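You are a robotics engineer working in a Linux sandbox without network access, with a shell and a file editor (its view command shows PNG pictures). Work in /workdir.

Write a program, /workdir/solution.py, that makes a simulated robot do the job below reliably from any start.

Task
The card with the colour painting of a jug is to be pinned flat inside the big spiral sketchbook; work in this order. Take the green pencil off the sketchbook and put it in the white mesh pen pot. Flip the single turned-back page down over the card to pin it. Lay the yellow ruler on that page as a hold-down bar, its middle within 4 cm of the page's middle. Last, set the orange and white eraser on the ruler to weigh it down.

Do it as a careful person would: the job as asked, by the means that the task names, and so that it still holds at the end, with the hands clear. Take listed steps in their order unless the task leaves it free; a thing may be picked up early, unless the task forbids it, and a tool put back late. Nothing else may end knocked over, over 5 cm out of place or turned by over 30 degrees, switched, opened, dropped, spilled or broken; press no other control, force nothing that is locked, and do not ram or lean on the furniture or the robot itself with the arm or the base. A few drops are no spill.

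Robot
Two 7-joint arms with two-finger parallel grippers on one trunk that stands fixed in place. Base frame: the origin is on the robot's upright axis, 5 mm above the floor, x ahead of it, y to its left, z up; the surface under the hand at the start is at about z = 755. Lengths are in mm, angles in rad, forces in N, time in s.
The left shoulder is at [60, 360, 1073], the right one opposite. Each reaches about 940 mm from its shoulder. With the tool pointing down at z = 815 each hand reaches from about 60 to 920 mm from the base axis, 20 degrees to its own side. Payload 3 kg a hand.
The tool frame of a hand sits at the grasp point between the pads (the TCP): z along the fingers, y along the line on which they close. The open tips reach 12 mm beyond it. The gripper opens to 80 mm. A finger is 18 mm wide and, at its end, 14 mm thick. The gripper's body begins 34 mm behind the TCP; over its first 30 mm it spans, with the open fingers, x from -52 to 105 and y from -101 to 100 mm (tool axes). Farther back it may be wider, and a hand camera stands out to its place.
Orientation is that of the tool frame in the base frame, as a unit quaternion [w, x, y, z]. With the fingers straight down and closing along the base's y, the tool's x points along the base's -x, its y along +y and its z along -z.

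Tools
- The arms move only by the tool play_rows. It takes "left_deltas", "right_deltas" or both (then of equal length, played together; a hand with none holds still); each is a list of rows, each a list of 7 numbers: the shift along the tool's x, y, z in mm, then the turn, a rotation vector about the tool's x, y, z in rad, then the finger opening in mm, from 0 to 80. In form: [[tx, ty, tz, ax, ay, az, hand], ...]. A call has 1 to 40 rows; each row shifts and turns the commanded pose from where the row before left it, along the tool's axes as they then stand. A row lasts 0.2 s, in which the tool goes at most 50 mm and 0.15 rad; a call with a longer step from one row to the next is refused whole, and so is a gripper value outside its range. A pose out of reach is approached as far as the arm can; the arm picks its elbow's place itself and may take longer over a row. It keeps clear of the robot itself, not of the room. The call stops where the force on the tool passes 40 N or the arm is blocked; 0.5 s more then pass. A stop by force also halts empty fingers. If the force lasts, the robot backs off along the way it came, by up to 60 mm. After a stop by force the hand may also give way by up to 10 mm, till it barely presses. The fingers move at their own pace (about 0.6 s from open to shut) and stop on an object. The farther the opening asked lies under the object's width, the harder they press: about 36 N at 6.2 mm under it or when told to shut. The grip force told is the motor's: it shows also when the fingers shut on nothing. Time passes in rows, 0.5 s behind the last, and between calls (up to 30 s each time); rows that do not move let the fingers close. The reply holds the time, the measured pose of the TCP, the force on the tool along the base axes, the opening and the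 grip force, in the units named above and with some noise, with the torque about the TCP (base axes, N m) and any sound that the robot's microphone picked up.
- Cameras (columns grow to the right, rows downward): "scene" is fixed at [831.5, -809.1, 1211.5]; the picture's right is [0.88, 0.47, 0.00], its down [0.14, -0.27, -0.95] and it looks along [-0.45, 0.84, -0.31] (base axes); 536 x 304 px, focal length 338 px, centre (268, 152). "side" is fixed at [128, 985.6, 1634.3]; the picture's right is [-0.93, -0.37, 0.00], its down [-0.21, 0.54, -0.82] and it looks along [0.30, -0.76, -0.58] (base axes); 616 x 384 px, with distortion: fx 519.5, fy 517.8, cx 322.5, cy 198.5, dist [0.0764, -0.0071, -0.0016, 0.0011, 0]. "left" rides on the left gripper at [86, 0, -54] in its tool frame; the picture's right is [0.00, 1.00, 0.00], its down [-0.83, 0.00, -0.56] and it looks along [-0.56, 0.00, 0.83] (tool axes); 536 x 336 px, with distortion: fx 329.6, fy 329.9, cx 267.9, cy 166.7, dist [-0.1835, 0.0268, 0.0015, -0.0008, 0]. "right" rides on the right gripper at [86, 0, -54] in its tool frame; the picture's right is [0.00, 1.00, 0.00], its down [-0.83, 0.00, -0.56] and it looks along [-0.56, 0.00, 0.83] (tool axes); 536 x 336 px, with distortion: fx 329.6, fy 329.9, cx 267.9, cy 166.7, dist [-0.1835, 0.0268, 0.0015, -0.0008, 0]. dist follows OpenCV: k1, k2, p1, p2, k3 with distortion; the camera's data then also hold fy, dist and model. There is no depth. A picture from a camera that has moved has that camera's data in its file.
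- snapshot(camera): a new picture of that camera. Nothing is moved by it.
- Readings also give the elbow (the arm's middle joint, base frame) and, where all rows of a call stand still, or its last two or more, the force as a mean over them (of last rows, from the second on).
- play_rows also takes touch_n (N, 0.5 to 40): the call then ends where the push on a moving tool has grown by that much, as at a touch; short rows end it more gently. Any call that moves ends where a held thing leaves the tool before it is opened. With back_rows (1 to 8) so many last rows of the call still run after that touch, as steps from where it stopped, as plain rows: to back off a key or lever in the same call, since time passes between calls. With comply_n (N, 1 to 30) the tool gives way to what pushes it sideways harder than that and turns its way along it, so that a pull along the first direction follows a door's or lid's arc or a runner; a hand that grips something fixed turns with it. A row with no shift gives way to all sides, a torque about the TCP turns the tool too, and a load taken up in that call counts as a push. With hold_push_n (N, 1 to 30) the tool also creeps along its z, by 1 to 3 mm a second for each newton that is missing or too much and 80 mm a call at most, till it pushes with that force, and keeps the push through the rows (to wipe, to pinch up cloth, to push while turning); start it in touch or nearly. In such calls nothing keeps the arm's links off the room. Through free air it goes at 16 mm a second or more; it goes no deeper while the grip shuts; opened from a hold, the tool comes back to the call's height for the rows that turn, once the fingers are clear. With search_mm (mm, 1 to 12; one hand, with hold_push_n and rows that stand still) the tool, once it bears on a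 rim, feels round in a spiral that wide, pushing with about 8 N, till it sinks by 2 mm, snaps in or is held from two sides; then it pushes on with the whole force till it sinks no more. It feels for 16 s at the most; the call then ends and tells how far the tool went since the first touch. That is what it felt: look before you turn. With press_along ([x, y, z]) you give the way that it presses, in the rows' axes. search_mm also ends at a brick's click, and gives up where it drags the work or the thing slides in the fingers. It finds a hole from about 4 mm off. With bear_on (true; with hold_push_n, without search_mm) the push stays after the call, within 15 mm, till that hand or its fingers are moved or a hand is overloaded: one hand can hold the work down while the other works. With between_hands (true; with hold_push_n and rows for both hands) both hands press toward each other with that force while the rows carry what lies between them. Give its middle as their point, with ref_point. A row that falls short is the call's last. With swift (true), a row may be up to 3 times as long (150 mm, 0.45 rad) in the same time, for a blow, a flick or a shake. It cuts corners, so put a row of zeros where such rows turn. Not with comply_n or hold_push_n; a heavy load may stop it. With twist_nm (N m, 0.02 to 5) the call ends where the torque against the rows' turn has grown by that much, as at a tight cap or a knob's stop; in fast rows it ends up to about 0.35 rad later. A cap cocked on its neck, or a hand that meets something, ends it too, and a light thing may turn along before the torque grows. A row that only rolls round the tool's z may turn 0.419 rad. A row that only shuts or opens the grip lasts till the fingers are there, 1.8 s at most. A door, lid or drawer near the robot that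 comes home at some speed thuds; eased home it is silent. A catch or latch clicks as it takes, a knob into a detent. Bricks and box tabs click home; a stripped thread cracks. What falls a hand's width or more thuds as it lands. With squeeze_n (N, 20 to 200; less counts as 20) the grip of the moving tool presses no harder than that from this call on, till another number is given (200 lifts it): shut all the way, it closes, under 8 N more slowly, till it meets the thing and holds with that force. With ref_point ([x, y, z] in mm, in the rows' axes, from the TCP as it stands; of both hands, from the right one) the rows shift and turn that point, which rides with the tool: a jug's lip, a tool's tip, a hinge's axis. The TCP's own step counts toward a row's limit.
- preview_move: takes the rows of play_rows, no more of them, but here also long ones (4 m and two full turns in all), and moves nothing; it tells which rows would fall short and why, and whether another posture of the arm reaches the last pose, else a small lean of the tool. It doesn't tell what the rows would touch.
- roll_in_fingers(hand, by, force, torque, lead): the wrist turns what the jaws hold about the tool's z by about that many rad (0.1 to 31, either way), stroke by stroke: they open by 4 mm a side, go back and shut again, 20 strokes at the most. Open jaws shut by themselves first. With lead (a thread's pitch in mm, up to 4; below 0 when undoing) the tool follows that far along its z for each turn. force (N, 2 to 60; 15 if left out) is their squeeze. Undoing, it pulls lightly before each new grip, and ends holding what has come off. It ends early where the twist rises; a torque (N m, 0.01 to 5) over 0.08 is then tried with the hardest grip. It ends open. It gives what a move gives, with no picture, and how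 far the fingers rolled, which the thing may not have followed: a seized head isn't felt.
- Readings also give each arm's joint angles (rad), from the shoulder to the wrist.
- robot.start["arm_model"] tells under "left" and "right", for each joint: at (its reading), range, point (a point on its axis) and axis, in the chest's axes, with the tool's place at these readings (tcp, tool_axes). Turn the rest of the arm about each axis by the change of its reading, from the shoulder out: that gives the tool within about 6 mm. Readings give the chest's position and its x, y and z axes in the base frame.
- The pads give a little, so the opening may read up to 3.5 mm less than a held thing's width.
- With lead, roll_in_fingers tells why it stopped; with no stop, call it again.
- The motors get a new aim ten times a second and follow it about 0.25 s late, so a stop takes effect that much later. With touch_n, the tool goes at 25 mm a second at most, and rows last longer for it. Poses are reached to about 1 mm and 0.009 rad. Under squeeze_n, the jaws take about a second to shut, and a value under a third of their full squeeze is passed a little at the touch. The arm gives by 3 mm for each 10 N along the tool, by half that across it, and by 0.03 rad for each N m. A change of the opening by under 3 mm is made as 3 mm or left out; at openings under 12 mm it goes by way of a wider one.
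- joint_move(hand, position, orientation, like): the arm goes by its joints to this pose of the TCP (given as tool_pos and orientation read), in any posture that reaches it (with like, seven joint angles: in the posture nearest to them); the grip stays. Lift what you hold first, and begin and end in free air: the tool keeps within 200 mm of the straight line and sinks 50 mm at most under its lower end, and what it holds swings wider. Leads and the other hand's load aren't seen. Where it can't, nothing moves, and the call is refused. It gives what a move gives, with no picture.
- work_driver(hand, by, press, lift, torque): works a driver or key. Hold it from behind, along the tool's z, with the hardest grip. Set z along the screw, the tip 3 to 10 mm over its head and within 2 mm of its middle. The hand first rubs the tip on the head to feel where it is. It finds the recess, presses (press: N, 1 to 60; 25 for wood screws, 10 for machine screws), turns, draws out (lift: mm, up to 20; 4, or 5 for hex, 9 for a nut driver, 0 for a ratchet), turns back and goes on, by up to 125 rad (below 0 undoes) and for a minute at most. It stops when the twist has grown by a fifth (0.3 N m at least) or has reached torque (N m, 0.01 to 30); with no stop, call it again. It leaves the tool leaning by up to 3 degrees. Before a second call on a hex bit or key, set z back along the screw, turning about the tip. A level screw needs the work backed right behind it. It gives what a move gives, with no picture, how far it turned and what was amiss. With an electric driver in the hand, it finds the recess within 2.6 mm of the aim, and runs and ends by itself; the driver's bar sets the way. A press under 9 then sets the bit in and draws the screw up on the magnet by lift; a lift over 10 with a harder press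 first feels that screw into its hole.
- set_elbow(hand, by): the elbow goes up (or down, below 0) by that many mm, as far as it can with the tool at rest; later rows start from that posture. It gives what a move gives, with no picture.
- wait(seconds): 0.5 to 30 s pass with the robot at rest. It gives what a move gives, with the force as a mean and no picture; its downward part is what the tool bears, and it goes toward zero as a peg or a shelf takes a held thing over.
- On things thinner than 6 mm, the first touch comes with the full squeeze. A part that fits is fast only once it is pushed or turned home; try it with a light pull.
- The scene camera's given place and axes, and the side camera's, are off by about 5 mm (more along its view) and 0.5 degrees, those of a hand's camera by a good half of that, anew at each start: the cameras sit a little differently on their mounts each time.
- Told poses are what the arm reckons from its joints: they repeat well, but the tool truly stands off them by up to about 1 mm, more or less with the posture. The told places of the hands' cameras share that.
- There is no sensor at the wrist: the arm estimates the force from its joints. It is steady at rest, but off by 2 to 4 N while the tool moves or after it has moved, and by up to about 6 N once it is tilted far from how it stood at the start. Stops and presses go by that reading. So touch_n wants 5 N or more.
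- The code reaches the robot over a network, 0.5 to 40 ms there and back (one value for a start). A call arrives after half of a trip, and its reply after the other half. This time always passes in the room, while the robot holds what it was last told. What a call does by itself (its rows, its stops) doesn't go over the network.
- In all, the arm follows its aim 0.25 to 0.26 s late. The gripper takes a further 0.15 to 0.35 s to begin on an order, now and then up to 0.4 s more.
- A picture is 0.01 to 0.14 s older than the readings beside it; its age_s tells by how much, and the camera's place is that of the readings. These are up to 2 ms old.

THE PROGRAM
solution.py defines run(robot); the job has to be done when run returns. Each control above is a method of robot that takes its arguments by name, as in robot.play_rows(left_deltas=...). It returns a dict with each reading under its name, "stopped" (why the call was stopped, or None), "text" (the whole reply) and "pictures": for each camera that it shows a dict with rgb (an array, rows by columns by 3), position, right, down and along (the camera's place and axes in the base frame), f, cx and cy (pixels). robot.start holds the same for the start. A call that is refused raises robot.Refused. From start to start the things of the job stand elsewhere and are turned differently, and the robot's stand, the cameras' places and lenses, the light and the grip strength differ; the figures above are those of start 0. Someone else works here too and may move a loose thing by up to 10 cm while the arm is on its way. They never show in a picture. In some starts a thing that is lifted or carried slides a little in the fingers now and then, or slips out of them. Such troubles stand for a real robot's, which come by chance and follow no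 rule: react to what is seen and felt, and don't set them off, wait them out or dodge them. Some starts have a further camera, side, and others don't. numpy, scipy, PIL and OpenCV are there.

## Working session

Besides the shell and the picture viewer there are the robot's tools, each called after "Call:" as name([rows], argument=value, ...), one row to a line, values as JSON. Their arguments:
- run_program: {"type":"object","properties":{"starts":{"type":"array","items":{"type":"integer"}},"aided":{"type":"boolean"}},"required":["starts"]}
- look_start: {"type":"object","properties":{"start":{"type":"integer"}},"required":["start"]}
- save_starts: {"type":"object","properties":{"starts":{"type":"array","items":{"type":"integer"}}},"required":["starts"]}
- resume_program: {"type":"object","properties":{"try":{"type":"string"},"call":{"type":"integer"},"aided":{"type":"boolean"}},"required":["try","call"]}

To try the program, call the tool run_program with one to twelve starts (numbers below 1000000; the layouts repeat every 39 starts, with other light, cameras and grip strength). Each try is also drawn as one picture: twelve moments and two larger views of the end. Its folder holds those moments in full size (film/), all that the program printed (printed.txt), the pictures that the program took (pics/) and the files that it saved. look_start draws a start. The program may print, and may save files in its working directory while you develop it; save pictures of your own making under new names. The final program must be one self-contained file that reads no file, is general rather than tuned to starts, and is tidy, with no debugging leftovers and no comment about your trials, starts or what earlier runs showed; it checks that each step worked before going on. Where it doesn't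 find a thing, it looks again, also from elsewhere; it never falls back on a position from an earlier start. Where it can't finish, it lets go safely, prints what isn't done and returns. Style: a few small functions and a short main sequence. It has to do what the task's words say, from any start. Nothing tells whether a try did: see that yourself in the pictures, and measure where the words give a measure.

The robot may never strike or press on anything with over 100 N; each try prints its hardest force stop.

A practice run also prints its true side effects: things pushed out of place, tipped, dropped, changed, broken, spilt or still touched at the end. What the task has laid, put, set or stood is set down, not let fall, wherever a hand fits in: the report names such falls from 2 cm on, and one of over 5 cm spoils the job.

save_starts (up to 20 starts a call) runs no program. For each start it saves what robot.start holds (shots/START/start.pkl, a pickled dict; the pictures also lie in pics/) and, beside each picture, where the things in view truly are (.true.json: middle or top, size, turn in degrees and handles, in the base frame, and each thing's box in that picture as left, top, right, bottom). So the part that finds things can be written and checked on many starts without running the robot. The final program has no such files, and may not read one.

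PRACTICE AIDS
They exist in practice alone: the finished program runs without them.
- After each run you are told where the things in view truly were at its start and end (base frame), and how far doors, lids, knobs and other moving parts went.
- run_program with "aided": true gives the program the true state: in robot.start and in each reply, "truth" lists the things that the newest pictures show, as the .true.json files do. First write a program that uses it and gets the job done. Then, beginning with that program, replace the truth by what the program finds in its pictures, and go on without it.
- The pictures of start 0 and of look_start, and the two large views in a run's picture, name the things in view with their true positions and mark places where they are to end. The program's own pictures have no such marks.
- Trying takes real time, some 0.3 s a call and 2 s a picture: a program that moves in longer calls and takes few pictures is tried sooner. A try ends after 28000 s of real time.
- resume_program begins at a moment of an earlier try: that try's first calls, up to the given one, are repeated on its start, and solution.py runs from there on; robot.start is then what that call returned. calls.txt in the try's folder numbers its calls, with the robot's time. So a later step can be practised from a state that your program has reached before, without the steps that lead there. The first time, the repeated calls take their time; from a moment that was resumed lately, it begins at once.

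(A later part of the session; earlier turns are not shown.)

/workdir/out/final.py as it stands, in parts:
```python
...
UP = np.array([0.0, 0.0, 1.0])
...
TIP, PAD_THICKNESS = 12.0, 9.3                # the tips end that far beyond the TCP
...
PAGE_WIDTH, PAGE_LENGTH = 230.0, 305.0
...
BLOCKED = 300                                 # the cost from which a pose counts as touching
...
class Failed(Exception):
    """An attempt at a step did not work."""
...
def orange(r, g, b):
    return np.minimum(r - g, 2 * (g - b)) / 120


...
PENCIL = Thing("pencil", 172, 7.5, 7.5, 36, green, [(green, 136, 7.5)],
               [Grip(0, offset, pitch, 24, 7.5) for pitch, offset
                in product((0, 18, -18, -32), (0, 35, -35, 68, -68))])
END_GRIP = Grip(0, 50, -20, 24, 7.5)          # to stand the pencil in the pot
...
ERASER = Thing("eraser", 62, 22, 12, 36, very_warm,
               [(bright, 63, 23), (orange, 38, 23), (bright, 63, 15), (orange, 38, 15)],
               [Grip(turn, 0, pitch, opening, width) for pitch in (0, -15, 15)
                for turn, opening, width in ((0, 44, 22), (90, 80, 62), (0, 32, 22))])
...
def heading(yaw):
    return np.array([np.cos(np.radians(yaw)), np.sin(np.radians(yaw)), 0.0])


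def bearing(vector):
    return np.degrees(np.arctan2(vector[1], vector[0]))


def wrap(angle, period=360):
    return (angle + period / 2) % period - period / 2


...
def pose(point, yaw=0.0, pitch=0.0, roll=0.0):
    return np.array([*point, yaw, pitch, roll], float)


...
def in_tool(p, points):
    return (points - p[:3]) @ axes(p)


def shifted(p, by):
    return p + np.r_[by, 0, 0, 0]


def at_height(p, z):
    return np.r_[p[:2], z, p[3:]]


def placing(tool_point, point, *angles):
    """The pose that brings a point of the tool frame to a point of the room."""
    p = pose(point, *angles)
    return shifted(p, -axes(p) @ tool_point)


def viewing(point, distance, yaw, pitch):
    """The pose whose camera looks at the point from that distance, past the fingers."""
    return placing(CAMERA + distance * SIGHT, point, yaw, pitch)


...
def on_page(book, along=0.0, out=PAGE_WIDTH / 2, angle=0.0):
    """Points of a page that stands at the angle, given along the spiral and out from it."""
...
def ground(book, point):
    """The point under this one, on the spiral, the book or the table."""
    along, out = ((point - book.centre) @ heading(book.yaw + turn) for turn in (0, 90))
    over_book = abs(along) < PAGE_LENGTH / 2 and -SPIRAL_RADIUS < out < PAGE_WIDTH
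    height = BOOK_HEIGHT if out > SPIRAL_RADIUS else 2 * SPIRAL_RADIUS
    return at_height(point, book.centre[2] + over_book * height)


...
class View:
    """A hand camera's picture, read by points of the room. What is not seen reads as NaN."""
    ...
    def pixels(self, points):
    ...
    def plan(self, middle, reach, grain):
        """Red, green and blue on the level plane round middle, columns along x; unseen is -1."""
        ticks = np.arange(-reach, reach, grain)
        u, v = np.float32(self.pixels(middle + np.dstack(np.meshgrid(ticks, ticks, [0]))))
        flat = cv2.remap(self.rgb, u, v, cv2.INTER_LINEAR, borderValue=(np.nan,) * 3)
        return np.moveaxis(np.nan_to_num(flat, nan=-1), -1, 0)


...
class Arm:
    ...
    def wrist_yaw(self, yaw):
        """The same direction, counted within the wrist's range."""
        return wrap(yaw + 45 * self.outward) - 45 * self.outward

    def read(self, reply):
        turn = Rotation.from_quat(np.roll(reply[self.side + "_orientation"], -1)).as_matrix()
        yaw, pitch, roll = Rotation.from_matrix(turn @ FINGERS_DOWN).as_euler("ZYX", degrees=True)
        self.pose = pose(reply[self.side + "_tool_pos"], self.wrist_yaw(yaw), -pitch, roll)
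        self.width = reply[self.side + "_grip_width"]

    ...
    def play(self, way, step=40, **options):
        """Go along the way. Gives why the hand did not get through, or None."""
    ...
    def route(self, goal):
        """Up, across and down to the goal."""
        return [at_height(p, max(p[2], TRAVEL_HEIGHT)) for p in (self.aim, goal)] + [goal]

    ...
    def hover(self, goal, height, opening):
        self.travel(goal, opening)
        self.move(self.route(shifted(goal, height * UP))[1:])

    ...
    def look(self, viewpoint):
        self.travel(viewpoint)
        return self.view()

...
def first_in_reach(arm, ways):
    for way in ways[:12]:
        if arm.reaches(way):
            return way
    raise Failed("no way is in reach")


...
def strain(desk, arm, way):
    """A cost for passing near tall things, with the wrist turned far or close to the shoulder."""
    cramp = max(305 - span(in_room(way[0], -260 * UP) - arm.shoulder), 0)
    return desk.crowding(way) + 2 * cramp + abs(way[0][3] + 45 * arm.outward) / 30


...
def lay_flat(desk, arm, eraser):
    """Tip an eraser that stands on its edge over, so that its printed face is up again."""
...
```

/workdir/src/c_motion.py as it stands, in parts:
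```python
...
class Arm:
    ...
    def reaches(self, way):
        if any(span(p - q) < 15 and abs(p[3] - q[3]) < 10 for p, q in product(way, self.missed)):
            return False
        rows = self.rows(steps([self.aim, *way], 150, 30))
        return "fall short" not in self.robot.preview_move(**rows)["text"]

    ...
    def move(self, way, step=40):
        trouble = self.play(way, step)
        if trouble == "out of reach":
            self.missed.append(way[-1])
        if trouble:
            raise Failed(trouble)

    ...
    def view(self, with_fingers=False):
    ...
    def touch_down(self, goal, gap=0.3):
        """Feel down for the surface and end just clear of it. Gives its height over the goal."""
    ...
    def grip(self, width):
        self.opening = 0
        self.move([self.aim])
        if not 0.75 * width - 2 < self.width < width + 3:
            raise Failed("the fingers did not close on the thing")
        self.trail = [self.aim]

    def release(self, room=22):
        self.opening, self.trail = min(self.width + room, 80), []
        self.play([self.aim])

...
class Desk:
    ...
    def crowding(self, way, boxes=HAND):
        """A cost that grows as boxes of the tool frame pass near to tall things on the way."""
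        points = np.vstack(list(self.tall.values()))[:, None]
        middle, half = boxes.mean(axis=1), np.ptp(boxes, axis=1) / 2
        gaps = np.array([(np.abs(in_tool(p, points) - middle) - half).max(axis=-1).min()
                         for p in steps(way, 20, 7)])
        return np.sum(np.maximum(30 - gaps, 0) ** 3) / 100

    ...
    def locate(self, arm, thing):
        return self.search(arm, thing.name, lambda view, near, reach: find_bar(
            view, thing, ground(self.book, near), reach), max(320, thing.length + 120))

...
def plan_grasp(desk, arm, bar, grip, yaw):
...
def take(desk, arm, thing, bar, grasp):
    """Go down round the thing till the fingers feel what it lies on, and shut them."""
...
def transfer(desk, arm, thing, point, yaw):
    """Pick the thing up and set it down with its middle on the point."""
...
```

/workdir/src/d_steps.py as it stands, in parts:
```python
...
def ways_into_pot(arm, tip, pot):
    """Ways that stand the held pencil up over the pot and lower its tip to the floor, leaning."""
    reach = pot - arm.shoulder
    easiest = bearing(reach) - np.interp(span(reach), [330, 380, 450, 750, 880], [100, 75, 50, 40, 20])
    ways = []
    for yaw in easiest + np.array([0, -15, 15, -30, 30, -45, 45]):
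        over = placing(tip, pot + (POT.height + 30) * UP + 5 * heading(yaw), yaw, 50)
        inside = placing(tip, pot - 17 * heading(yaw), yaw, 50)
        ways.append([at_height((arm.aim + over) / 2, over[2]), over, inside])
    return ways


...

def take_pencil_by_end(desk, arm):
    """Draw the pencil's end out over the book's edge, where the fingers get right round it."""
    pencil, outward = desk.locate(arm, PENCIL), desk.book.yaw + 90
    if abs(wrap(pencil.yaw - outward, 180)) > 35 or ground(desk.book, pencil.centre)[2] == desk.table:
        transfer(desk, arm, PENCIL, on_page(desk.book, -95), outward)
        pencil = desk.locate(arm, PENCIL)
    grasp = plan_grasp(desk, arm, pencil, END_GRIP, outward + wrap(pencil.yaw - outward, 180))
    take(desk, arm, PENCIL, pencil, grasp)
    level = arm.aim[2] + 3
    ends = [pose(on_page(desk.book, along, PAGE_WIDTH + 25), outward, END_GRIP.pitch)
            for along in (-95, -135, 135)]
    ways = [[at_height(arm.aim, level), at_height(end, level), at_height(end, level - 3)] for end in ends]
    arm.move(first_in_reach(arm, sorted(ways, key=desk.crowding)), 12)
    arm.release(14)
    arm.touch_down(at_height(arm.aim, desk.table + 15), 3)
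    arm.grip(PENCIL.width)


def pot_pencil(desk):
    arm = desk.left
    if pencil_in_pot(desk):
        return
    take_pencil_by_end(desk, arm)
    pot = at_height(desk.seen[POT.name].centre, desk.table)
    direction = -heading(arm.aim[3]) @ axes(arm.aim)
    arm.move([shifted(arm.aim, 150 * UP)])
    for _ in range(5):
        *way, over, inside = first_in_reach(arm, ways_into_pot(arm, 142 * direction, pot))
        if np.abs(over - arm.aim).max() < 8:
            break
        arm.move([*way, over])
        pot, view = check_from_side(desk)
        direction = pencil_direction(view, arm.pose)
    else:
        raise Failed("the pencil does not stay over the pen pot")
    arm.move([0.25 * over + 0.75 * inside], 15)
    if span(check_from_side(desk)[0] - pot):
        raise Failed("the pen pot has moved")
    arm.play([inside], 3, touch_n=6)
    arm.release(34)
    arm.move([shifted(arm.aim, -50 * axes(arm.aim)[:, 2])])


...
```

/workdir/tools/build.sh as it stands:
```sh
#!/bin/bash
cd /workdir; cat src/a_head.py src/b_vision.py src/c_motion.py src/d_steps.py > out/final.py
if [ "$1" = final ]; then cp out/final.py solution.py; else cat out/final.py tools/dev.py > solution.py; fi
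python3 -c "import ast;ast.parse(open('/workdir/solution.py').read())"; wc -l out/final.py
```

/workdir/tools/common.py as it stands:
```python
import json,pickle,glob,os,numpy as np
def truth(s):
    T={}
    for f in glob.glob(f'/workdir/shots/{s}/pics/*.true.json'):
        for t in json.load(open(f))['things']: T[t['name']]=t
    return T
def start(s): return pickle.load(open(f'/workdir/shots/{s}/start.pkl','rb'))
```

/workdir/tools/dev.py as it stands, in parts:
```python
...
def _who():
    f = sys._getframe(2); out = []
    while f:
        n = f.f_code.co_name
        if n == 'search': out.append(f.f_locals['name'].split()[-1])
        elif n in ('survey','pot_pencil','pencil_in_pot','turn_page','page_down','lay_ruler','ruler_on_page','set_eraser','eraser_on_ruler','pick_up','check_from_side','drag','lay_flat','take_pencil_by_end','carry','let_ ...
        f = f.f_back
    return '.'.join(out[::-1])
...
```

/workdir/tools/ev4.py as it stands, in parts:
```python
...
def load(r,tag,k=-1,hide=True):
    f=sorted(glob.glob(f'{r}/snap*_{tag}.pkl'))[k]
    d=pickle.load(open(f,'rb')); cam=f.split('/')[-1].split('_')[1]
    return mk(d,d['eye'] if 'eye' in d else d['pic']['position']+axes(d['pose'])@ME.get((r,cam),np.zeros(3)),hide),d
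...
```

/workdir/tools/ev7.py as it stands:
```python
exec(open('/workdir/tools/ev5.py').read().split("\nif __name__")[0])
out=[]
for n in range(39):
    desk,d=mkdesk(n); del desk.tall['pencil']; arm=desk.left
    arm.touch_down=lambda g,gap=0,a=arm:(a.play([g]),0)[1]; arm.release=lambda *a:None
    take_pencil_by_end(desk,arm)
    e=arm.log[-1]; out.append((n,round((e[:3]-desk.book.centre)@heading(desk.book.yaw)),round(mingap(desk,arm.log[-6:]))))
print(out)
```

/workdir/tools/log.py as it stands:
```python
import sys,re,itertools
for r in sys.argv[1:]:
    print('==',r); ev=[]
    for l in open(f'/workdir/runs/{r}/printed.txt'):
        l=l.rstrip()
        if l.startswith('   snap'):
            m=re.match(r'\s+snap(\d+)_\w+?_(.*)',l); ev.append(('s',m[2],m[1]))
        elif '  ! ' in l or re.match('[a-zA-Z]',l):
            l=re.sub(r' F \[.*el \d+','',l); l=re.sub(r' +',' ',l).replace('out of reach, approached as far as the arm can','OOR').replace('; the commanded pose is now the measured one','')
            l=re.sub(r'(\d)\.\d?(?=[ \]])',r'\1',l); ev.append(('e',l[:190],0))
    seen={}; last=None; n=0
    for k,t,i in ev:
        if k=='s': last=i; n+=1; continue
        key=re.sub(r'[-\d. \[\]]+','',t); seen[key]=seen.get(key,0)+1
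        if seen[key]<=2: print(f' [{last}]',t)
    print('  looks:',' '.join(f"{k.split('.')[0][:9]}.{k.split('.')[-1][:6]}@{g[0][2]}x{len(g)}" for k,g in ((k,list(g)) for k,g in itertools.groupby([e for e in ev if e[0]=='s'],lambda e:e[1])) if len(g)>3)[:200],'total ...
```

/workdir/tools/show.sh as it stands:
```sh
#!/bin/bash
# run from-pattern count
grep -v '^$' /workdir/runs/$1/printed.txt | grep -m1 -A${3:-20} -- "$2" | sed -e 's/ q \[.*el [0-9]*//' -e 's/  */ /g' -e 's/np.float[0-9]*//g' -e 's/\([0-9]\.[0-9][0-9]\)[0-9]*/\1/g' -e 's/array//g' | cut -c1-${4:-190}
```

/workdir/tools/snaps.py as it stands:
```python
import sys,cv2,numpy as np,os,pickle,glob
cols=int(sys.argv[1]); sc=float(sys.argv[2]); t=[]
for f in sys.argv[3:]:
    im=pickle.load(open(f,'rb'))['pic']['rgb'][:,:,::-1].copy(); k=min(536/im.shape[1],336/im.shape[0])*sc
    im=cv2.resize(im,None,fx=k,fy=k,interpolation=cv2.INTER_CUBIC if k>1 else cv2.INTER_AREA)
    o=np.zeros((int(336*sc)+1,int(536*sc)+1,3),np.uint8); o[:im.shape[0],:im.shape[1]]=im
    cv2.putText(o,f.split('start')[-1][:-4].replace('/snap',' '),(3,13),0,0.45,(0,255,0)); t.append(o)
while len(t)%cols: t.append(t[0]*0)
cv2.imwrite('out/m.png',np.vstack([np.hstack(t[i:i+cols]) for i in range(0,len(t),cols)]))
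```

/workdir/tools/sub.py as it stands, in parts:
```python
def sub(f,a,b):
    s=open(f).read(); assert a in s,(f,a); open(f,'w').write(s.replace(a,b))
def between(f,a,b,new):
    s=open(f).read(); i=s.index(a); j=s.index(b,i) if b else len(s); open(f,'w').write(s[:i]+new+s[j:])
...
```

```bash
cd /workdir && tools/show.sh 015_start3 'lay_flat.drag.touch_down' 40 170; rm -f out/m.png; python3 tools/snaps.py 3 0.9 $(ls runs/015_start3/snap{28,29,30,31,32,33}*.pkl)
```

```text
117 t407.8 l set_eraser.lay_flat.drag.touch_down aim [573.7 270. 798.2 25.7 0. 0. ] err [-1.6 -2.3 1.3 -0.3 -0.2 -0.2] F [-2.1, 1.8, -0.1] w 0.0 
118 t409.8 l set_eraser.lay_flat.drag.touch_down aim [573.7 270. 761.2 25.7 0. 0. ] err [-1.4 -1.6 33.6 -0.4 -0.2 -0.2] F [-2.1, 0.3, -0.3] w 0.0 touch
119 t411.0 l set_eraser.lay_flat.drag.touch_down aim [573.7 270. 761.2 25.7 0. 0. ] err [-1.2 -1.5 33.6 -0.3 -0.2 -0.2] F [-1.9, 0.5, -0.5] w 0.0 touch
120 t411.7 l set_eraser.lay_flat.drag.touch_down aim [573.7 270. 794.8 25.7 0. 0. ] err [-0.6 -0.4 -0.1 0.1 0.1 0.1] F [-1.8, 0.4, -1.4] w 0.0 
121 t412.5 l set_eraser.lay_flat.drag.touch_down aim [573.7 270. 793.8 25.7 0. 0. ] err [-0.4 -0.4 0.8 0.1 0.1 0.1] F [-2.0, 0.5, 1.1] w 0.0 
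122 t414.6 l set_eraser.lay_flat.drag aim [565.7 247.4 793.8 25.7 0. 0. ] err [1.1 2.4 0.9 0.4 0.4 0.3] F [0.6, 6.0, 6.1] w 0.0 
123 t416.3 l set_eraser.pick_up.eraser aim [566.8 249.8 985. 26.1 0.4 0.3] err [-1. -0.8 -1.6 -0.2 -0.2 -0.2] F [-2.3, 1.2, -2.8] w 0.0 
124 t418.2 l set_eraser.pick_up.eraser aim [564. 270. 996.1 0. -16. 0. ] err [ 0.1 -1.2 -1.6 -0.4 -0.1 -0.4] F [-2.4, -0.9, -0.5] w 79.9 
 snap31_left_set_eraser.pick_up.eraser
 find_bar [573.7 270. 761.2] -> Bar(centre=([568.9, 250.8, 761.2]), yaw=(162.47), length=(39.67), width=(13.48)) 0.1s
128 t421.5 l set_eraser.pick_up.drag aim [568.9 250.8 985. 27.5 0. 0. ] err [-0.5 -2.1 -1.8 -0.4 -0.2 -0.1] F [-2.0, 0.6, -0.3] w 0.0 
129 t423.2 l set_eraser.pick_up.drag aim [568.9 250.8 813.2 27.5 0. 0. ] err [-0.9 -2.2 -1.9 -0.5 -0.4 -0.1] F [-2.1, 1.7, -0.9] w 0.0 
130 t425.1 l set_eraser.pick_up.drag.touch_down aim [568.9 250.8 788.2 27.5 0. 0. ] err [-0.5 -2.4 6.5 -0.5 -0.4 -0.1] F [-1.6, 0.7, -0.3] w 0.0 touch
131 t426.5 l set_eraser.pick_up.drag.touch_down aim [568.9 250.8 751.2 27.5 0. 0. ] err [-1.4 -1.7 43.6 -0.5 -0.4 -0.1] F [-1.9, 0.7, -1.4] w 0.0 touch
132 t427.2 l set_eraser.pick_up.drag.touch_down aim [568.9 250.8 794.8 27.5 0. 0. ] err [-0.3 -0.2 0. 0.2 0.1 0.2] F [-1.0, 0.9, -1.6] w 0.0 
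133 t427.9 l set_eraser.pick_up.drag.touch_down aim [568.9 250.8 793.8 27.5 0. 0. ] err [-0.2 -0.3 0.9 0.1 0. 0.1] F [-1.5, 0.8, 0.7] w 0.0 
134 t431.9 l set_eraser.pick_up.drag aim [584. 298.4 793.8 27.5 0. 0. ] err [ 0.4 -0.8 0.8 0.1 0.1 -0. ] F [-1.5, -2.2, 5.8] w 0.0 
set_eraser: the eraser could not be taken where it lay
135 t433.4 l let_go aim [584.4 297.6 794.6 27.5 0.1 -0. ] err [-0.1 0. 0.1 0. 0. 0. ] F [-0.7, -0.1, -1.0] w 22.1 
136 t435.0 l let_go aim [584.4 297.6 985. 27.5 0.1 -0. ] err [-0.3 0.8 -3.1 0. 0. 0. ] F [-0.8, 0.7, -1.4] w 22.1 
137 t436.9 l set_eraser.ruler aim [ 545.9 131.4 1117.7 0. -16. 0. ] err [ 0.4 1.1 -2.3 0.2 -0.3 0. ] F [-0.1, 0.4, -2.5] w 79.7 
 snap32_left_set_eraser.ruler
 find_bar [582.6 131.4 774.2] -> Bar(centre=([582.1, 126.7, 774.2]), yaw=(3.57), length=(309.52), width=(32.56)) 0.1s
140 t440.0 l set_eraser.pot aim [ 664.7 376.1 1073.7 0. -16. 0. ] err [ 0.4 1.8 -2.9 0.2 -0.2 -0.1] F [-2.5, 0.9, -1.0] w 79.7 
 snap33_left_set_eraser.pot
 fit_outline [] -> (([693.5, 376.4, 761.2]), (0.81)) 0.1s
143 t442.7 l set_eraser.eraser aim [559.3 250.8 996.1 0. -16. 0. ] err [ 0.7 1.4 -3.2 0.3 -0.1 0.2] F [-0.7, 1.5, -1.7] w 79.7 
 snap34_left_set_eraser.eraser
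 find_bar [568.9 250.8 761.2] -> Bar(centre=([573.4, 303.7, 761.2]), yaw=(164.05), length=(68.26), width=(18.79)) 0.0s
146 t444.8 l set_eraser.eraser aim [563.7 303.7 996.1 0. -16. 0. ] err [ 0.1 0.6 -2.8 0.1 -0.1 0. ] F [-1.4, -2.3, 0.5] w 79.7 
 snap35_left_set_eraser.eraser
 find_bar [573.4 303.7 761.2] -> Bar(centre=([573.8, 302.9, 761.2]), yaw=(163.14), length=(66.03), width=(13.54)) 0.1s
149 t450.3 l set_eraser.lay_flat aim [ 604.1 403. 1015.4 -106.9 5. 0. ] err [-0.1 1.6 -2.8 0.1 0.1 -0.2] F [-1.0, 1.0, 0.1] w 79.7 
 snap36_left_set_eraser.lay_flat
152 t457.1 l set_eraser.lay_flat aim [ 543.4 202.8 1015.4 73.1 5. 0. ] err [ 1.1 0.6 -2.9 0.3 0.1 0.1] F [-1.3, 1.6, -1.0] w 79.7 
 snap37_left_set_eraser.lay_flat
156 t460.4 l set_eraser.lay_flat.drag aim [573.8 302.9 985. 28.1 0. 0. ] err [-0.2 1.3 -2.8 0.2 0. 0.1] F [-2.5, 1.4, 0.0] w 0.0 
157 t462.1 l set_eraser.lay_flat.drag aim [573.8 302.9 823.2 28.1 0. 0. ] err [ 0. 0.6 -2.9 0.2 0.1 0.2] F [-2.0, 1.0, 0.7] w 0.0 
158 t464.1 l set_eraser.lay_flat.drag.touch_down aim [573.8 302.9 798.2 28.1 0. 0. ] err [-0.2 2. -3.5 0.2 0.1 0.2] F [-0.6, -0.3, -1.2] w 0.0 
159 t465.4 l set_eraser.lay_flat.drag.touch_down aim [573.8 302.9 761.2 28.1 0. 0. ] err [ 0.2 1.9 33.3 0.2 0. 0.1] F [-1.0, -0.4, -1.3] w 0.0 touch
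160 t466.2 l set_eraser.lay_flat.drag.touch_down aim [573.8 302.9 794.5 28.1 0. 0. ] err [-1.1 -0.5 0.1 -0.2 -0.1 0.3] F [-0.3, 0.5, -1.5] w 0.0 
```

View /workdir/out/m.png

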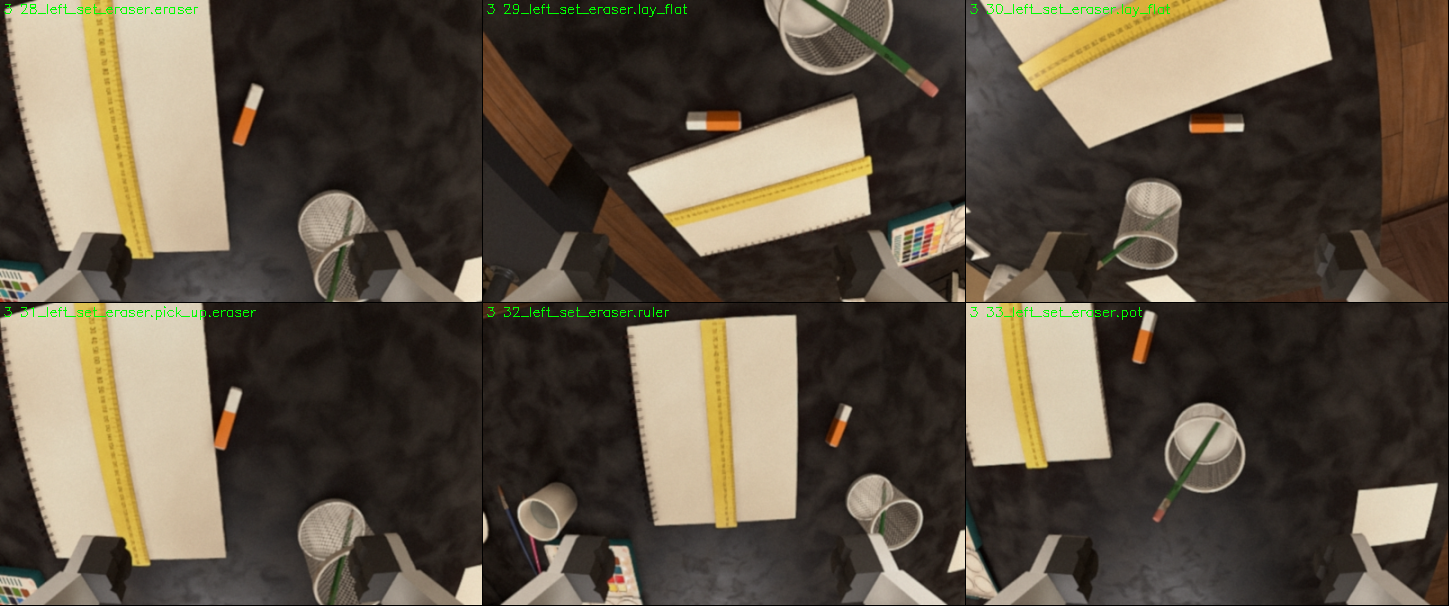

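```bash
cd /workdir && rm -f out/m.png; python3 - <<'E'
import pickle,cv2,numpy as np,glob
exec(open('out/final.py').read())
t=[]
for n,c in ((29,(573.7,270)),(30,(573.7,270)),(36,(573.8,302.9)),(37,(573.8,302.9))):
    d=pickle.load(open(glob.glob(f'runs/015_start3/snap{n}_*')[0],'rb'))
    v=View(d['pic'],d['eye']); top=np.array([*c,783.]); u,w=map(int,v.pixels(top))
    sleeve=orange(*v.plan(top,45,1)); print(n,cv2.morphologyEx(sleeve.clip(0.2), cv2.MORPH_BLACKHAT, np.ones((7, 7))).clip(0.08).sum())
    t.append(cv2.resize(d['pic']['rgb'][w-30:w+30,u-45:u+45,::-1],None,fx=4,fy=4,interpolation=cv2.INTER_CUBIC))
cv2.imwrite('out/m.png',np.hstack(t))
E
```

```text
29 648.0
30 648.0
36 648.0
37 648.0
```

View /workdir/out/m.png

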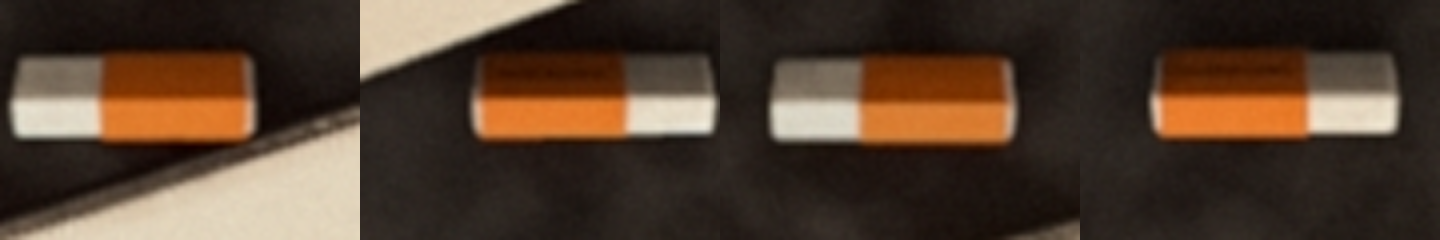

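```bash
cd /workdir && python3 - <<'E'
import pickle,cv2,numpy as np,glob
exec(open('out/final.py').read())
for n,c in ((29,(573.7,270)),(30,(573.7,270)),(36,(573.8,302.9)),(37,(573.8,302.9))):
    d=pickle.load(open(glob.glob(f'runs/015_start3/snap{n}_*')[0],'rb'))
    v=View(d['pic'],d['eye']); top=np.array([*c,783.])
    r,g,_=v.plan(top,45,0.5)
    out=[]
    for k in (5,7,9,11):
        brush=np.ones((k,k),np.uint8)
        sleeve=cv2.erode(np.uint8(r>1.5*g+5),brush)
        out.append(round(float(np.sum(sleeve*(cv2.morphologyEx(r,cv2.MORPH_BLACKHAT,brush)/(r+2))**2)),2))
    print(n,out)
E
python3 tools/ev7.py; python3 - <<'E'
import sys; sys.path.insert(0,'/workdir/tools')
from common import truth
for n in (19,27,16,23):
    T=truth(n); print(n,{k:(v.get('centre'),v.get('turn') or v.get('yaw')) for k,v in T.items() if k in ('pen pot','sketchbook','pencil','eraser')})
print(T['sketchbook'])
E
```

```text
29 [1.96, 4.21, 7.4, 11.33]
30 [0.65, 1.4, 1.57, 1.7]
36 [0.11, 0.15, 0.14, 0.11]
37 [0.69, 2.48, 3.31, 3.46]
[(0, -95, 135), (1, -95, 86), (2, -95, 182), (3, -95, 74), (4, -95, 204), (5, -95, 128), (6, -95, 160), (7, -95, 82), (8, -95, 77), (9, -95, 110), (10, -95, 174), (11, -95, 121), (12, -95, 153), (13, -95, 134), (14, -135, 35), (15, -95, 113), (16, -95, 148), (17, -135, 27), (18, -95, 108), (19, -135, 10), (20, -95, 74), (21, -95, 176), (22, -135, 35), (23, -95, 28), (24, -95, 107), (25, -95, 181), (26, -95, 90), (27, -135, -7), (28, -95, 153), (29, -95, 153), (30, -95, 135), (31, -95, 38), (32, -95, 105), (33, -95, 99), (34, -95, 146), (35, -95, 116), (36, -95, 113), (37, 135, 52), (38, -95, 172)]
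19 {'pencil': ([454.0, 94.0, 781.0], 96.0), 'pen pot': ([532.0, 305.0, 813.0], -143.0), 'eraser': ([518.0, 503.0, 770.0], -105.0)}
27 {'pencil': ([453.0, 58.0, 780.0], 84.0), 'pen pot': ([547.0, 260.0, 812.0], 30.0), 'eraser': ([548.0, 473.0, 769.0], 60.0)}
16 {'pencil': ([514.0, 56.0, 766.0], 84.0), 'pen pot': ([829.0, 305.0, 799.0], -33.0), 'eraser': ([509.0, 300.0, 756.0], 120.0)}
23 {'pencil': ([500.0, 87.0, 779.0], 85.0), 'pen pot': ([467.0, 375.0, 812.0], -172.0), 'eraser': ([631.0, 403.0, 769.0], 180.0)}Traceback (most recent call last):
  File "<stdin>", line 5, in <module>
KeyError: 'sketchbook'
```

```bash
cd /workdir && PYTHONPATH=tools python3 - <<'E'
from sub import *
between(D,'def take_pencil_by_end','def pot_pencil','''def take_pencil_by_end(desk, arm):
    """Take the pencil near its outer end. One that has strayed is first laid back on the page."""
    pencil, outward = desk.locate(arm, PENCIL), desk.book.yaw + 90
    if abs(wrap(pencil.yaw - outward, 180)) > 35 or ground(desk.book, pencil.centre)[2] == desk.table:
        transfer(desk, arm, PENCIL, on_page(desk.book, -95), outward)
        pencil = desk.locate(arm, PENCIL)
    grasp = plan_grasp(desk, arm, pencil, END_GRIP, outward + wrap(pencil.yaw - outward, 180))
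    take(desk, arm, PENCIL, pencil, grasp)


def deepen_grip(desk, arm):
    """Draw the pencil's end out over the book's edge, if there is room, and get right round it."""
    ends = [pose(on_page(desk.book, along, PAGE_WIDTH + 26), desk.book.yaw + turn, END_GRIP.pitch)
            for turn, along in product((90, 70), (-95, -135, 135))]
    ways = [[shifted(arm.aim, 3 * UP), at_height(end, arm.aim[2] + 3), at_height(end, arm.aim[2])]
            for end in ends]
    for way in sorted(ways, key=lambda way: desk.crowding(way) // 10):
        if desk.crowding(way) < BLOCKED and arm.reaches(way):
            arm.move(way, 12)
            arm.release(14)
            arm.touch_down(at_height(arm.aim, desk.table + 15), 3)
            arm.grip(PENCIL.width)
            return


''')
sub(D,'''    take_pencil_by_end(desk, arm)
    pot =''','''    take_pencil_by_end(desk, arm)
    deepen_grip(desk, arm)
    pot =''')
E
sed -i 's/    take_pencil_by_end(desk,arm)/    take_pencil_by_end(desk,arm); deepen_grip(desk,arm)/; s/,round(mingap/,round(e[3]-desk.book.yaw),round(mingap/' tools/ev7.py; sed -i "s/'take_pencil_by_end',/'take_pencil_by_end','deepen_grip',/" tools/dev.py; tools/build.sh; python3 tools/ev7.py; cat tools/sub.py
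```

```text
884 out/final.py
[(0, -95, 90, 135), (1, -95, 90, 86), (2, -95, 90, 182), (3, -95, 90, 74), (4, -95, 90, 204), (5, -95, 90, 128), (6, -95, 90, 160), (7, -95, 90, 82), (8, -95, 90, 76), (9, -95, 90, 110), (10, -95, 90, 174), (11, -95, 90, 121), (12, -95, 90, 152), (13, -95, 90, 134), (14, -95, 90, 24), (15, -95, 90, 113), (16, -95, 90, 148), (17, -135, 90, 29), (18, -95, 90, 107), (19, -135, 70, 17), (20, -95, 90, 73), (21, -95, 90, 176), (22, -135, 90, 34), (23, -95, 90, 27), (24, -95, 90, 107), (25, -95, 90, 181), (26, -95, 90, 90), (27, -135, 70, 13), (28, -95, 90, 153), (29, -95, 90, 153), (30, -95, 90, 135), (31, -95, 90, 38), (32, -95, 90, 104), (33, -95, 90, 98), (34, -95, 90, 145), (35, -95, 90, 116), (36, -95, 90, 112), (37, 135, 90, 52), (38, -95, 90, 172)]
def sub(f,a,b):
    s=open(f).read(); assert a in s,(f,a); open(f,'w').write(s.replace(a,b))
def between(f,a,b,new):
    s=open(f).read(); i=s.index(a); j=s.index(b,i) if b else len(s); open(f,'w').write(s[:i]+new+s[j:])
A,B,C,D=('/workdir/src/'+n for n in('a_head.py','b_vision.py','c_motion.py','d_steps.py'))
```

```bash
cd /workdir && PYTHONPATH=tools python3 - <<'E'
from sub import *
between(D,'def deepen_grip','def pot_pencil','''def deepen_grip(desk, arm):
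    """Draw the pencil's end out over the book's edge, if there is room, and get right round it."""
    ends = [pose(at_height(on_page(desk.book, along, PAGE_WIDTH + 25), arm.aim[2]),
                 desk.book.yaw + 90, END_GRIP.pitch) for along in (-95, -132, 132)]
    ways = [[shifted(arm.aim, 3 * UP), shifted(end, 3 * UP), end] for end in ends]
    for way in sorted(ways, key=desk.crowding):
        if desk.crowding(way) < BLOCKED and arm.reaches(way):
            arm.move(way, 12)
            arm.release(14)
            arm.touch_down(at_height(arm.aim, desk.table + 15), 3)
            arm.grip(PENCIL.width)
            return


''')
between(D,'def lay_flat','def set_eraser','''def lay_flat(desk, arm, eraser):
    """Nudge an eraser that stands on its edge over, so that its printed face is up again."""
    top = eraser.centre + ERASER.width * UP

    def ink(yaw):
        r, g, b = arm.look(viewing(top, 340, arm.wrist_yaw(yaw), 5)).plan(top, 40, 0.5)
        brush = np.ones((9, 9), np.uint8)
        sleeve = cv2.erode(np.uint8(r > np.maximum(1.6 * g, 3 * b) + 10), brush)
        return np.sum((sleeve * cv2.morphologyEx(r, cv2.MORPH_BLACKHAT, brush) / (r + 2)) ** 2)

    away = heading(max(eraser.yaw + 90, eraser.yaw - 90, key=ink))
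    start = point_at(desk, arm, top - 24 * away + (TIP - 5) * UP, 28 * away)
    arm.play([start, shifted(start, 28 * away)], 3, touch_n=6)


''')
between(C,'def drag','def pick_up','''def point_at(desk, arm, point, stroke):
    """Bring the shut fingertips over the point, turned to suit a stroke from there. Gives that pose."""
    ways = [[pose(p, arm.wrist_yaw(bearing(stroke) + turn)) for p in (point, point + stroke)]
            for turn in range(0, 360, 45)]
    ways = sorted((way for way in ways if desk.crowding(way[:1]) < BLOCKED),
                  key=lambda way: strain(desk, arm, way))
    *_, start, _ = first_in_reach(arm, [arm.route(start) + [end] for start, end in ways])
    arm.hover(start, 40, 0)
    return start


def drag(desk, arm, top, by):
    """Draw a thing along with the fingertips pressed lightly on its top."""
    arm.touch_down(point_at(desk, arm, top, by), -1)
    arm.play([shifted(arm.aim, by)], 3, hold_push_n=5)
    arm.aim = arm.pose


''')
E
tools/build.sh; python3 tools/ev7.py;  python3 - <<'E'
import pickle,cv2,numpy as np,glob
exec(open('out/final.py').read())
for n,c in ((29,(573.7,270)),(30,(573.7,270)),(36,(573.8,302.9)),(37,(573.8,302.9))):
    d=pickle.load(open(glob.glob(f'runs/015_start3/snap{n}_*')[0],'rb'))
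    v=View(d['pic'],d['eye']); top=np.array([*c,783.])
    r,g,b=v.plan(top,40,0.5)
    brush = np.ones((9, 9), np.uint8)
    sleeve = cv2.erode(np.uint8(r > np.maximum(1.6 * g, 3 * b) + 10), brush)
    print(n,np.sum((sleeve * cv2.morphologyEx(r, cv2.MORPH_BLACKHAT, brush) / (r + 2)) ** 2))
E
```

```text
892 out/final.py
[(0, -95, 90, 135), (1, -95, 90, 86), (2, -95, 90, 182), (3, -95, 90, 74), (4, -95, 90, 204), (5, -95, 90, 128), (6, -95, 90, 160), (7, -95, 90, 82), (8, -95, 90, 77), (9, -95, 90, 110), (10, -95, 90, 174), (11, -95, 90, 121), (12, -95, 90, 153), (13, -95, 90, 134), (14, -132, 90, 35), (15, -95, 90, 113), (16, -95, 90, 148), (17, -132, 90, 27), (18, -95, 90, 108), (19, -79, 90, 39), (20, -95, 90, 74), (21, -95, 90, 176), (22, -132, 90, 35), (23, -95, 90, 28), (24, -95, 90, 107), (25, -95, 90, 181), (26, -95, 90, 90), (27, -81, 90, 44), (28, -95, 90, 153), (29, -95, 90, 153), (30, -95, 90, 135), (31, -95, 90, 38), (32, -95, 90, 105), (33, -95, 90, 99), (34, -95, 90, 146), (35, -95, 90, 116), (36, -95, 90, 113), (37, 132, 90, 52), (38, -95, 90, 172)]
29 0.048458185
30 1.5518998
36 0.09063025
37 3.3001027
```

Call:
resume_program(try="010_start3", call=158)

```text
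start 3: the program ran to its end; ended at 1112 s after 592 calls; force stops 0; side effects: eraser tipped; picture: runs/016_start3/film.png
truly, at the start (base frame, mm): pencil middle [498.0, 136.0, 776.0], turned 93.0 degrees; pen pot middle [694.0, 376.0, 809.0], turned 26.0 degrees; top sketchbook page middle [590.0, -89.0, 822.0], turned to 151.7 degrees (shut 0.0, open 178.0); ruler middle [485.0, -496.0, 761.0], turned 50.0 degrees; spiral sketchbook middle [579.0, 125.0, 770.0], turned 93.0 degrees; eraser middle [530.0, 488.0, 766.0], turned 123.0 degrees; rinse cup middle [698.0, -144.0, 798.0], turned 93.0 degrees; wash brush middle [773.0, -255.0, 763.0], turned -172.0 degrees; round paint brush middle [782.0, -225.0, 763.0], turned 175.0 degrees; used black paint pan middle [814.0, -168.0, 775.0], turned -87.0 degrees
truly, at the end (base frame, mm): pencil middle [704.0, 365.0, 835.0], turned 136.0 degrees; pen pot middle [694.0, 376.0, 809.0], turned 26.0 degrees; top sketchbook page middle [578.0, 130.0, 774.0], turned to 0.4 degrees (shut 0.0, open 178.0); ruler middle [585.0, 132.0, 775.0], turned 3.0 degrees; spiral sketchbook middle [579.0, 125.0, 770.0], turned 93.0 degrees; eraser middle [514.0, 552.0, 771.0], turned -143.0 degrees
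truly, parts that move: top sketchbook page turns from 0 (shut) to 178 (open) degrees: 151.7 at the start, 0.4 to 151.7 on the way, 0.4 at the end
```

```bash
cd /workdir && python3 tools/log.py 016_start3; tools/show.sh 016_start3 'lay_flat' 45 170
```

```text
== 016_start3
 [29] set_eraser: the fingers did not close on the thing
 [36] set_eraser: the fingers did not close on the thing
 [102] 493 t960 l set_eraser.lay_flat aim [ 611 422 1015 125 5 0 ] err [-4 3 -1 -4 -0 0] ! left hand OOR: row 21 (row 21: joint 3, 7 at its end (1 is at the shoulder); short by 5 mm and 0.087 rad)
 [109] 529 t1015 l set_eraser.lay_flat aim [ 603 438 1015 127 5 0 ] err [-4 2 -0 -4 -0 0] ! left hand OOR: row 22 (row 22: joint 3, 7 at its end (1 is at the shoulder); short by 4 mm and 0.087 rad)
 [120] Not done: set the eraser on the ruler
  looks:  total 121 repeats [('set_eraser:thefingersdidnotclo', 14)]
97 t380.8 l set_eraser.lay_flat aim [ 607.8 369.2 1015.3 -109.1 5. 0. ] err [ 1.4 -0.3 0.5 -0.1 -0. -0.2] F [-0.7, 1.3, 0.5] w 79.9 
 snap26_left_set_eraser.lay_flat
100 t388.3 l set_eraser.lay_flat aim [ 539.4 171.4 1015.3 70.9 5. 0. ] err [ 0.9 -0.8 0.3 0. -0.1 0.3] F [1.1, 1.4, -1.7] w 79.9 
 snap27_left_set_eraser.lay_flat
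104 t391.6 l set_eraser.lay_flat aim [565.8 247.6 985. 25.9 0. 0. ] err [ 0.9 -0.8 0. -0. -0. 0. ] F [-2.1, 0.7, -0.3] w 0.0 
105 t393.1 l set_eraser.lay_flat aim [565.8 247.6 830.1 25.9 0. 0. ] err [ 0.6 -1.3 0.1 0.2 -0. 0. ] F [-2.2, 2.1, 0.2] w 0.0 
106 t398.5 l set_eraser.lay_flat aim [574.9 274.1 790.1 25.9 0. 0. ] err [-0.2 -0.6 -0.6 0.2 -0. 0. ] F [-1.4, 1.2, -0.7] w 0.0 
107 t400.0 l set_eraser.pick_up.eraser aim [574.9 274.1 985. 25.9 0. 0. ] err [ 0.9 -0.5 -1.2 0.1 0. 0.1] F [-2.0, 2.0, -1.7] w 0.0 
108 t401.7 l set_eraser.pick_up.eraser aim [564. 270.3 996. 0. -16. 0. ] err [ 0.3 -0.1 -0.4 0. -0.2 0. ] F [-1.5, -0.1, 0.2] w 79.7 
 snap28_left_set_eraser.pick_up.eraser
 find_bar [573.6 270.3 761.1] -> Bar(centre=([579.6, 296.1, 761.1]), yaw=(178.15), length=(45.40), width=(17.85)) 0.1s
112 t404.1 l set_eraser.pick_up aim [579.6 296.1 985. -1.8 0. 0. ] err [ 0.5 -0.2 -0.6 -0.2 -0.2 -0.1] F [-1.0, -0.8, -0.8] w 43.7 
113 t405.8 l set_eraser.pick_up aim [579.6 296.1 813.1 -1.8 0. 0. ] err [ 0.7 -0.8 -0.8 -0.2 -0.2 -0. ] F [-1.9, 0.5, -0.7] w 43.7 
 snap29_left_set_eraser.pick_up
 sidestep [ 1. -0. 0.] -> [-0. -0.5 0. ] 0.0s
116 t407.6 l set_eraser.pick_up aim [579.6 295.6 813.1 -1.8 0. 0. ] err [ 0.5 -0.2 -0.7 -0.2 -0.2 -0. ] F [-1.8, 0.5, -0.9] w 43.7 
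117 t409.5 l set_eraser.pick_up.touch_down aim [579.6 295.6 788.1 -1.8 0. 0. ] err [ 0.2 -0.8 -1.5 -0.2 -0.2 -0. ] F [0.2, 0.4, -1.3] w 43.7 
118 t413.0 l set_eraser.pick_up.touch_down aim [579.6 295.6 751.1 -1.8 0. 0. ] err [ 0.2 -0.7 21.7 -0.2 -0.2 -0. ] F [0.6, 0.4, -0.3] w 43.7 touch
119 t413.7 l set_eraser.pick_up.touch_down aim [579.6 295.6 777.5 -1.8 0. 0. ] err [-0.6 -0.4 -0.1 0.4 -0.2 -0.1] F [0.3, 0.4, -2.4] w 43.7 
120 t414.6 l set_eraser.pick_up.touch_down aim [579.6 295.6 776.5 -1.8 0. 0. ] err [-1.2 -0.4 -0.5 0.4 0.1 -0.2] F [0.1, -0.2, -1.9] w 43.7 
121 t416.2 l set_eraser.pick_up aim [579.6 295.6 776.5 -1.8 0. 0. ] err [-0.5 -0.4 -0.4 0.4 0.1 -0.2] F [0.0, -0.5, -1.3] w 11.5 
set_eraser: the fingers did not close on the thing
122 t417.3 l let_go aim [579.6 295.6 776.5 -1.8 0. 0. ] err [-0.5 -0.4 -0.3 0.4 0.1 -0.2] F [-0.1, -0.5, -1.3] w 33.6 
123 t419.1 l let_go aim [579.6 295.6 985. -1.8 0. 0. ] err [-0.6 0.5 -0.2 0.2 0.1 -0.2] F [-1.8, 2.0, -2.6] w 33.6 
124 t420.9 l set_eraser.ruler aim [ 548.8 130.2 1117.6 0. -16. 0. ] err [ 0.2 -0. 0.3 0.3 0.1 0.2] F [-1.2, 0.6, -1.5] w 79.9 
 snap30_left_set_eraser.ruler
 find_bar [585.5 130.2 774.1] -> Bar(centre=([585.4, 130.4, 774.1]), yaw=(2.80), length=(308.68), width=(32.56)) 0.1s
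127 t424.0 l set_eraser.pot aim [ 664.6 376.1 1073.6 0. -16. 0. ] err [-1.4 1.3 0.3 0.2 0. -0.1] F [-2.6, -0.1, -0.6] w 79.9 
 snap31_left_set_eraser.pot
 fit_outline [] -> (([693.7, 376. , 761.1]), (0.82)) 0.1s
130 t426.5 l set_eraser.eraser aim [569.9 296.1 996. 0. -16. 0. ] err [-0.6 0.6 -0.5 0.4 0.3 0. ] F [-0.8, 0.2, -1.0] w 79.9 
 snap32_left_set_eraser.eraser
 find_bar [579.6 296.1 761.1] -> Bar(centre=([569.3, 294.9, 761.1]), yaw=(180.0), length=(69.3), width=(17.5)) 0.0s
133 t431.4 l set_eraser.lay_flat aim [ 569.3 399.6 1015.3 -90. 5. 0. ] err [-1. 0.5 0.2 0.1 0.4 -0.1] F [-0.8, 0.0, -0.9] w 79.9 
 snap33_left_set_eraser.lay_flat
136 t438.2 l set_eraser.lay_flat aim [ 569.3 190.3 1015.3 90. 5. 0. ] err [ 0.3 0.7 0.2 0.6 -0.1 -0. ] F [-2.8, 1.6, 0.3] w 79.9 
 snap34_left_set_eraser.lay_flat
140 t442.6 l set_eraser.lay_flat aim [569.3 270.9 985. 0. 0. 0. ] err [-0.6 -0.1 0.6 0. -0. -0.2] F [-0.3, 1.1, -2.0] w 0.0 
141 t444.2 l set_eraser.lay_flat aim [569.3 270.9 830.1 0. 0. 0. ] err [-0.6 -0.5 1.1 0.1 0.1 -0.2] F [-2.0, 1.2, -0.3] w 0.0 
142 t449.5 l set_eraser.lay_flat aim [569.3 298.9 790.1 0. 0. 0. ] err [-0.5 -0.4 0.1 0.2 0.1 -0.2] F [-1.0, 1.8, -1.3] w 0.0 
143 t451.1 l set_eraser.pick_up.eraser aim [569.3 298.9 985. 0. 0. 0. ] err [-0.6 -0. 0.3 0.2 0.1 -0.2] F [-0.3, 2.2, -1.6] w 0.0 
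144 t452.2 l set_eraser.pick_up.eraser aim [559.7 294.9 996. 0. -16. 0. ] err [-0.9 -0. 0. 0.1 0.3 -0.2] F [0.1, 0.5, -1.5] w 79.9 
 snap35_left_set_eraser.pick_up.eraser
 find_bar [569.3 294.9 761.1] -> Bar(centre=([569.7, 318.6, 761.1]), yaw=(180.0), length=(66.21), width=(13.19)) 0.1s
148 t454.6 l set_eraser.pick_up aim [569.7 318.6 985. 0. 0. 0. ] err [-0.6 0.3 -0.5 0.1 -0.2 -0.3] F [-0.5, -0.2, -0.3] w 43.9 
149 t456.3 l set_eraser.pick_up aim [569.7 318.6 813.1 0. 0. 0. ] err [-0.1 -0.5 -0.3 0.1 -0.2 -0.2] F [-2.8, 2.7, 0.5] w 43.9 
```

```bash
cd /workdir && PYTHONPATH=tools python3 - <<'E'
from sub import *
between(C,'def point_at','def pick_up','''def easiest(desk, arm, ways):
    """The way of least strain that has room at its start and is in reach."""
    for way in sorted(ways, key=lambda way: strain(desk, arm, way)):
        if desk.crowding(way[:1]) < BLOCKED and arm.reaches(arm.route(way[0]) + way[1:]):
            return way
    raise Failed("there is no room for the hand")


def drag(desk, arm, top, by):
    """Draw a thing along with the shut fingertips pressed lightly on its top."""
    press, _ = easiest(desk, arm, [[pose(point, arm.wrist_yaw(bearing(by) + turn))
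                                    for point in (top, top + by)] for turn in range(0, 360, 45)])
    arm.hover(press, 40, 0)
    arm.touch_down(press, -1)
    arm.play([shifted(arm.aim, by)], 3, hold_push_n=5)
    arm.aim = arm.pose


''')
between(D,'def lay_flat','def set_eraser','''def ink(view, point):
    """How much dark lettering shows on the eraser's orange sleeve."""
    r, g, b = view.plan(point, 40, 0.5)
    brush = np.ones((9, 9), np.uint8)
    sleeve = cv2.erode(np.uint8(r > np.maximum(1.6 * g, 3 * b) + 10), brush)
    return np.sum((sleeve * cv2.morphologyEx(r, cv2.MORPH_BLACKHAT, brush) / (r + 2)) ** 2)


def lay_flat(desk, arm, eraser):
    """Tip an eraser that stands on its edge over by its ends, so that its printed face is up."""
    top = eraser.centre + ERASER.width * UP
    away = max(eraser.yaw + 90, eraser.yaw - 90,
               key=lambda yaw: ink(arm.look(viewing(top, 340, arm.wrist_yaw(yaw), 5)), top))
    pivot = eraser.centre + ERASER.height / 2 * heading(away)
    ways = []
    for yaw, pitches in ((away, range(10, -41, -10)), (away + 180, range(-40, 11, 10))):
        hand = pose(top, arm.wrist_yaw(yaw), pitches[0])
        ways.append([hand] + [placing(in_tool(hand, pivot), pivot + 4 * UP, hand[3], pitch)
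                              for pitch in pitches])
    hand, *tipping = easiest(desk, arm, ways)
    arm.hover(hand, 40, 80)
    arm.play([hand], 4, touch_n=6)
    arm.grip(ERASER.length)
    arm.move(tipping)
    arm.release()


''')
sub(D,'''    easiest = bearing(reach)''','''    handiest = bearing(reach)''')
sub(D,'''for yaw in easiest +''','''for yaw in handiest +''')
E
tools/build.sh; grep -n '' runs/016_start3/calls.txt | sed -n '245,256p' | cut -c1-100
```

```text
904 out/final.py
245:245 365.0 s snapshot
246:246 367.0 s play_rows
247:247 368.0 s wait
248:248 368.1 s snapshot
249:249 371.3 s play_rows
250:250 372.3 s wait
251:251 372.3 s snapshot
252:252 375.3 s play_rows
253:253 376.3 s wait
254:254 376.4 s snapshot
255:255 380.8 s play_rows
256:256 381.8 s wait
```

Call:
resume_program(try="010_start3", call=158)

```text
start 3: the program ran to its end; ended at 631 s after 241 calls; force stops 0; side effects: none; picture: runs/017_start3/film.png
truly, at the start (base frame, mm): pencil middle [498.0, 136.0, 776.0], turned 93.0 degrees; pen pot middle [694.0, 376.0, 809.0], turned 26.0 degrees; top sketchbook page middle [590.0, -89.0, 822.0], turned to 151.7 degrees (shut 0.0, open 178.0); ruler middle [485.0, -496.0, 761.0], turned 50.0 degrees; spiral sketchbook middle [579.0, 125.0, 770.0], turned 93.0 degrees; eraser middle [530.0, 488.0, 766.0], turned 123.0 degrees; rinse cup middle [698.0, -144.0, 798.0], turned 93.0 degrees; wash brush middle [773.0, -255.0, 763.0], turned -172.0 degrees; round paint brush middle [782.0, -225.0, 763.0], turned 175.0 degrees; used black paint pan middle [814.0, -168.0, 775.0], turned -87.0 degrees
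truly, at the end (base frame, mm): pencil middle [704.0, 365.0, 835.0], turned 136.0 degrees; pen pot middle [694.0, 376.0, 809.0], turned 26.0 degrees; top sketchbook page middle [578.0, 127.0, 774.0], turned to 0.4 degrees (shut 0.0, open 178.0); ruler middle [584.0, 130.0, 775.0], turned 3.0 degrees; spiral sketchbook middle [578.0, 122.0, 770.0], turned 93.0 degrees; eraser middle [585.0, 124.0, 782.0], turned -177.0 degrees
truly, parts that move: top sketchbook page turns from 0 (shut) to 178 (open) degrees: 151.7 at the start, 0.4 to 151.7 on the way, 0.4 at the end
```

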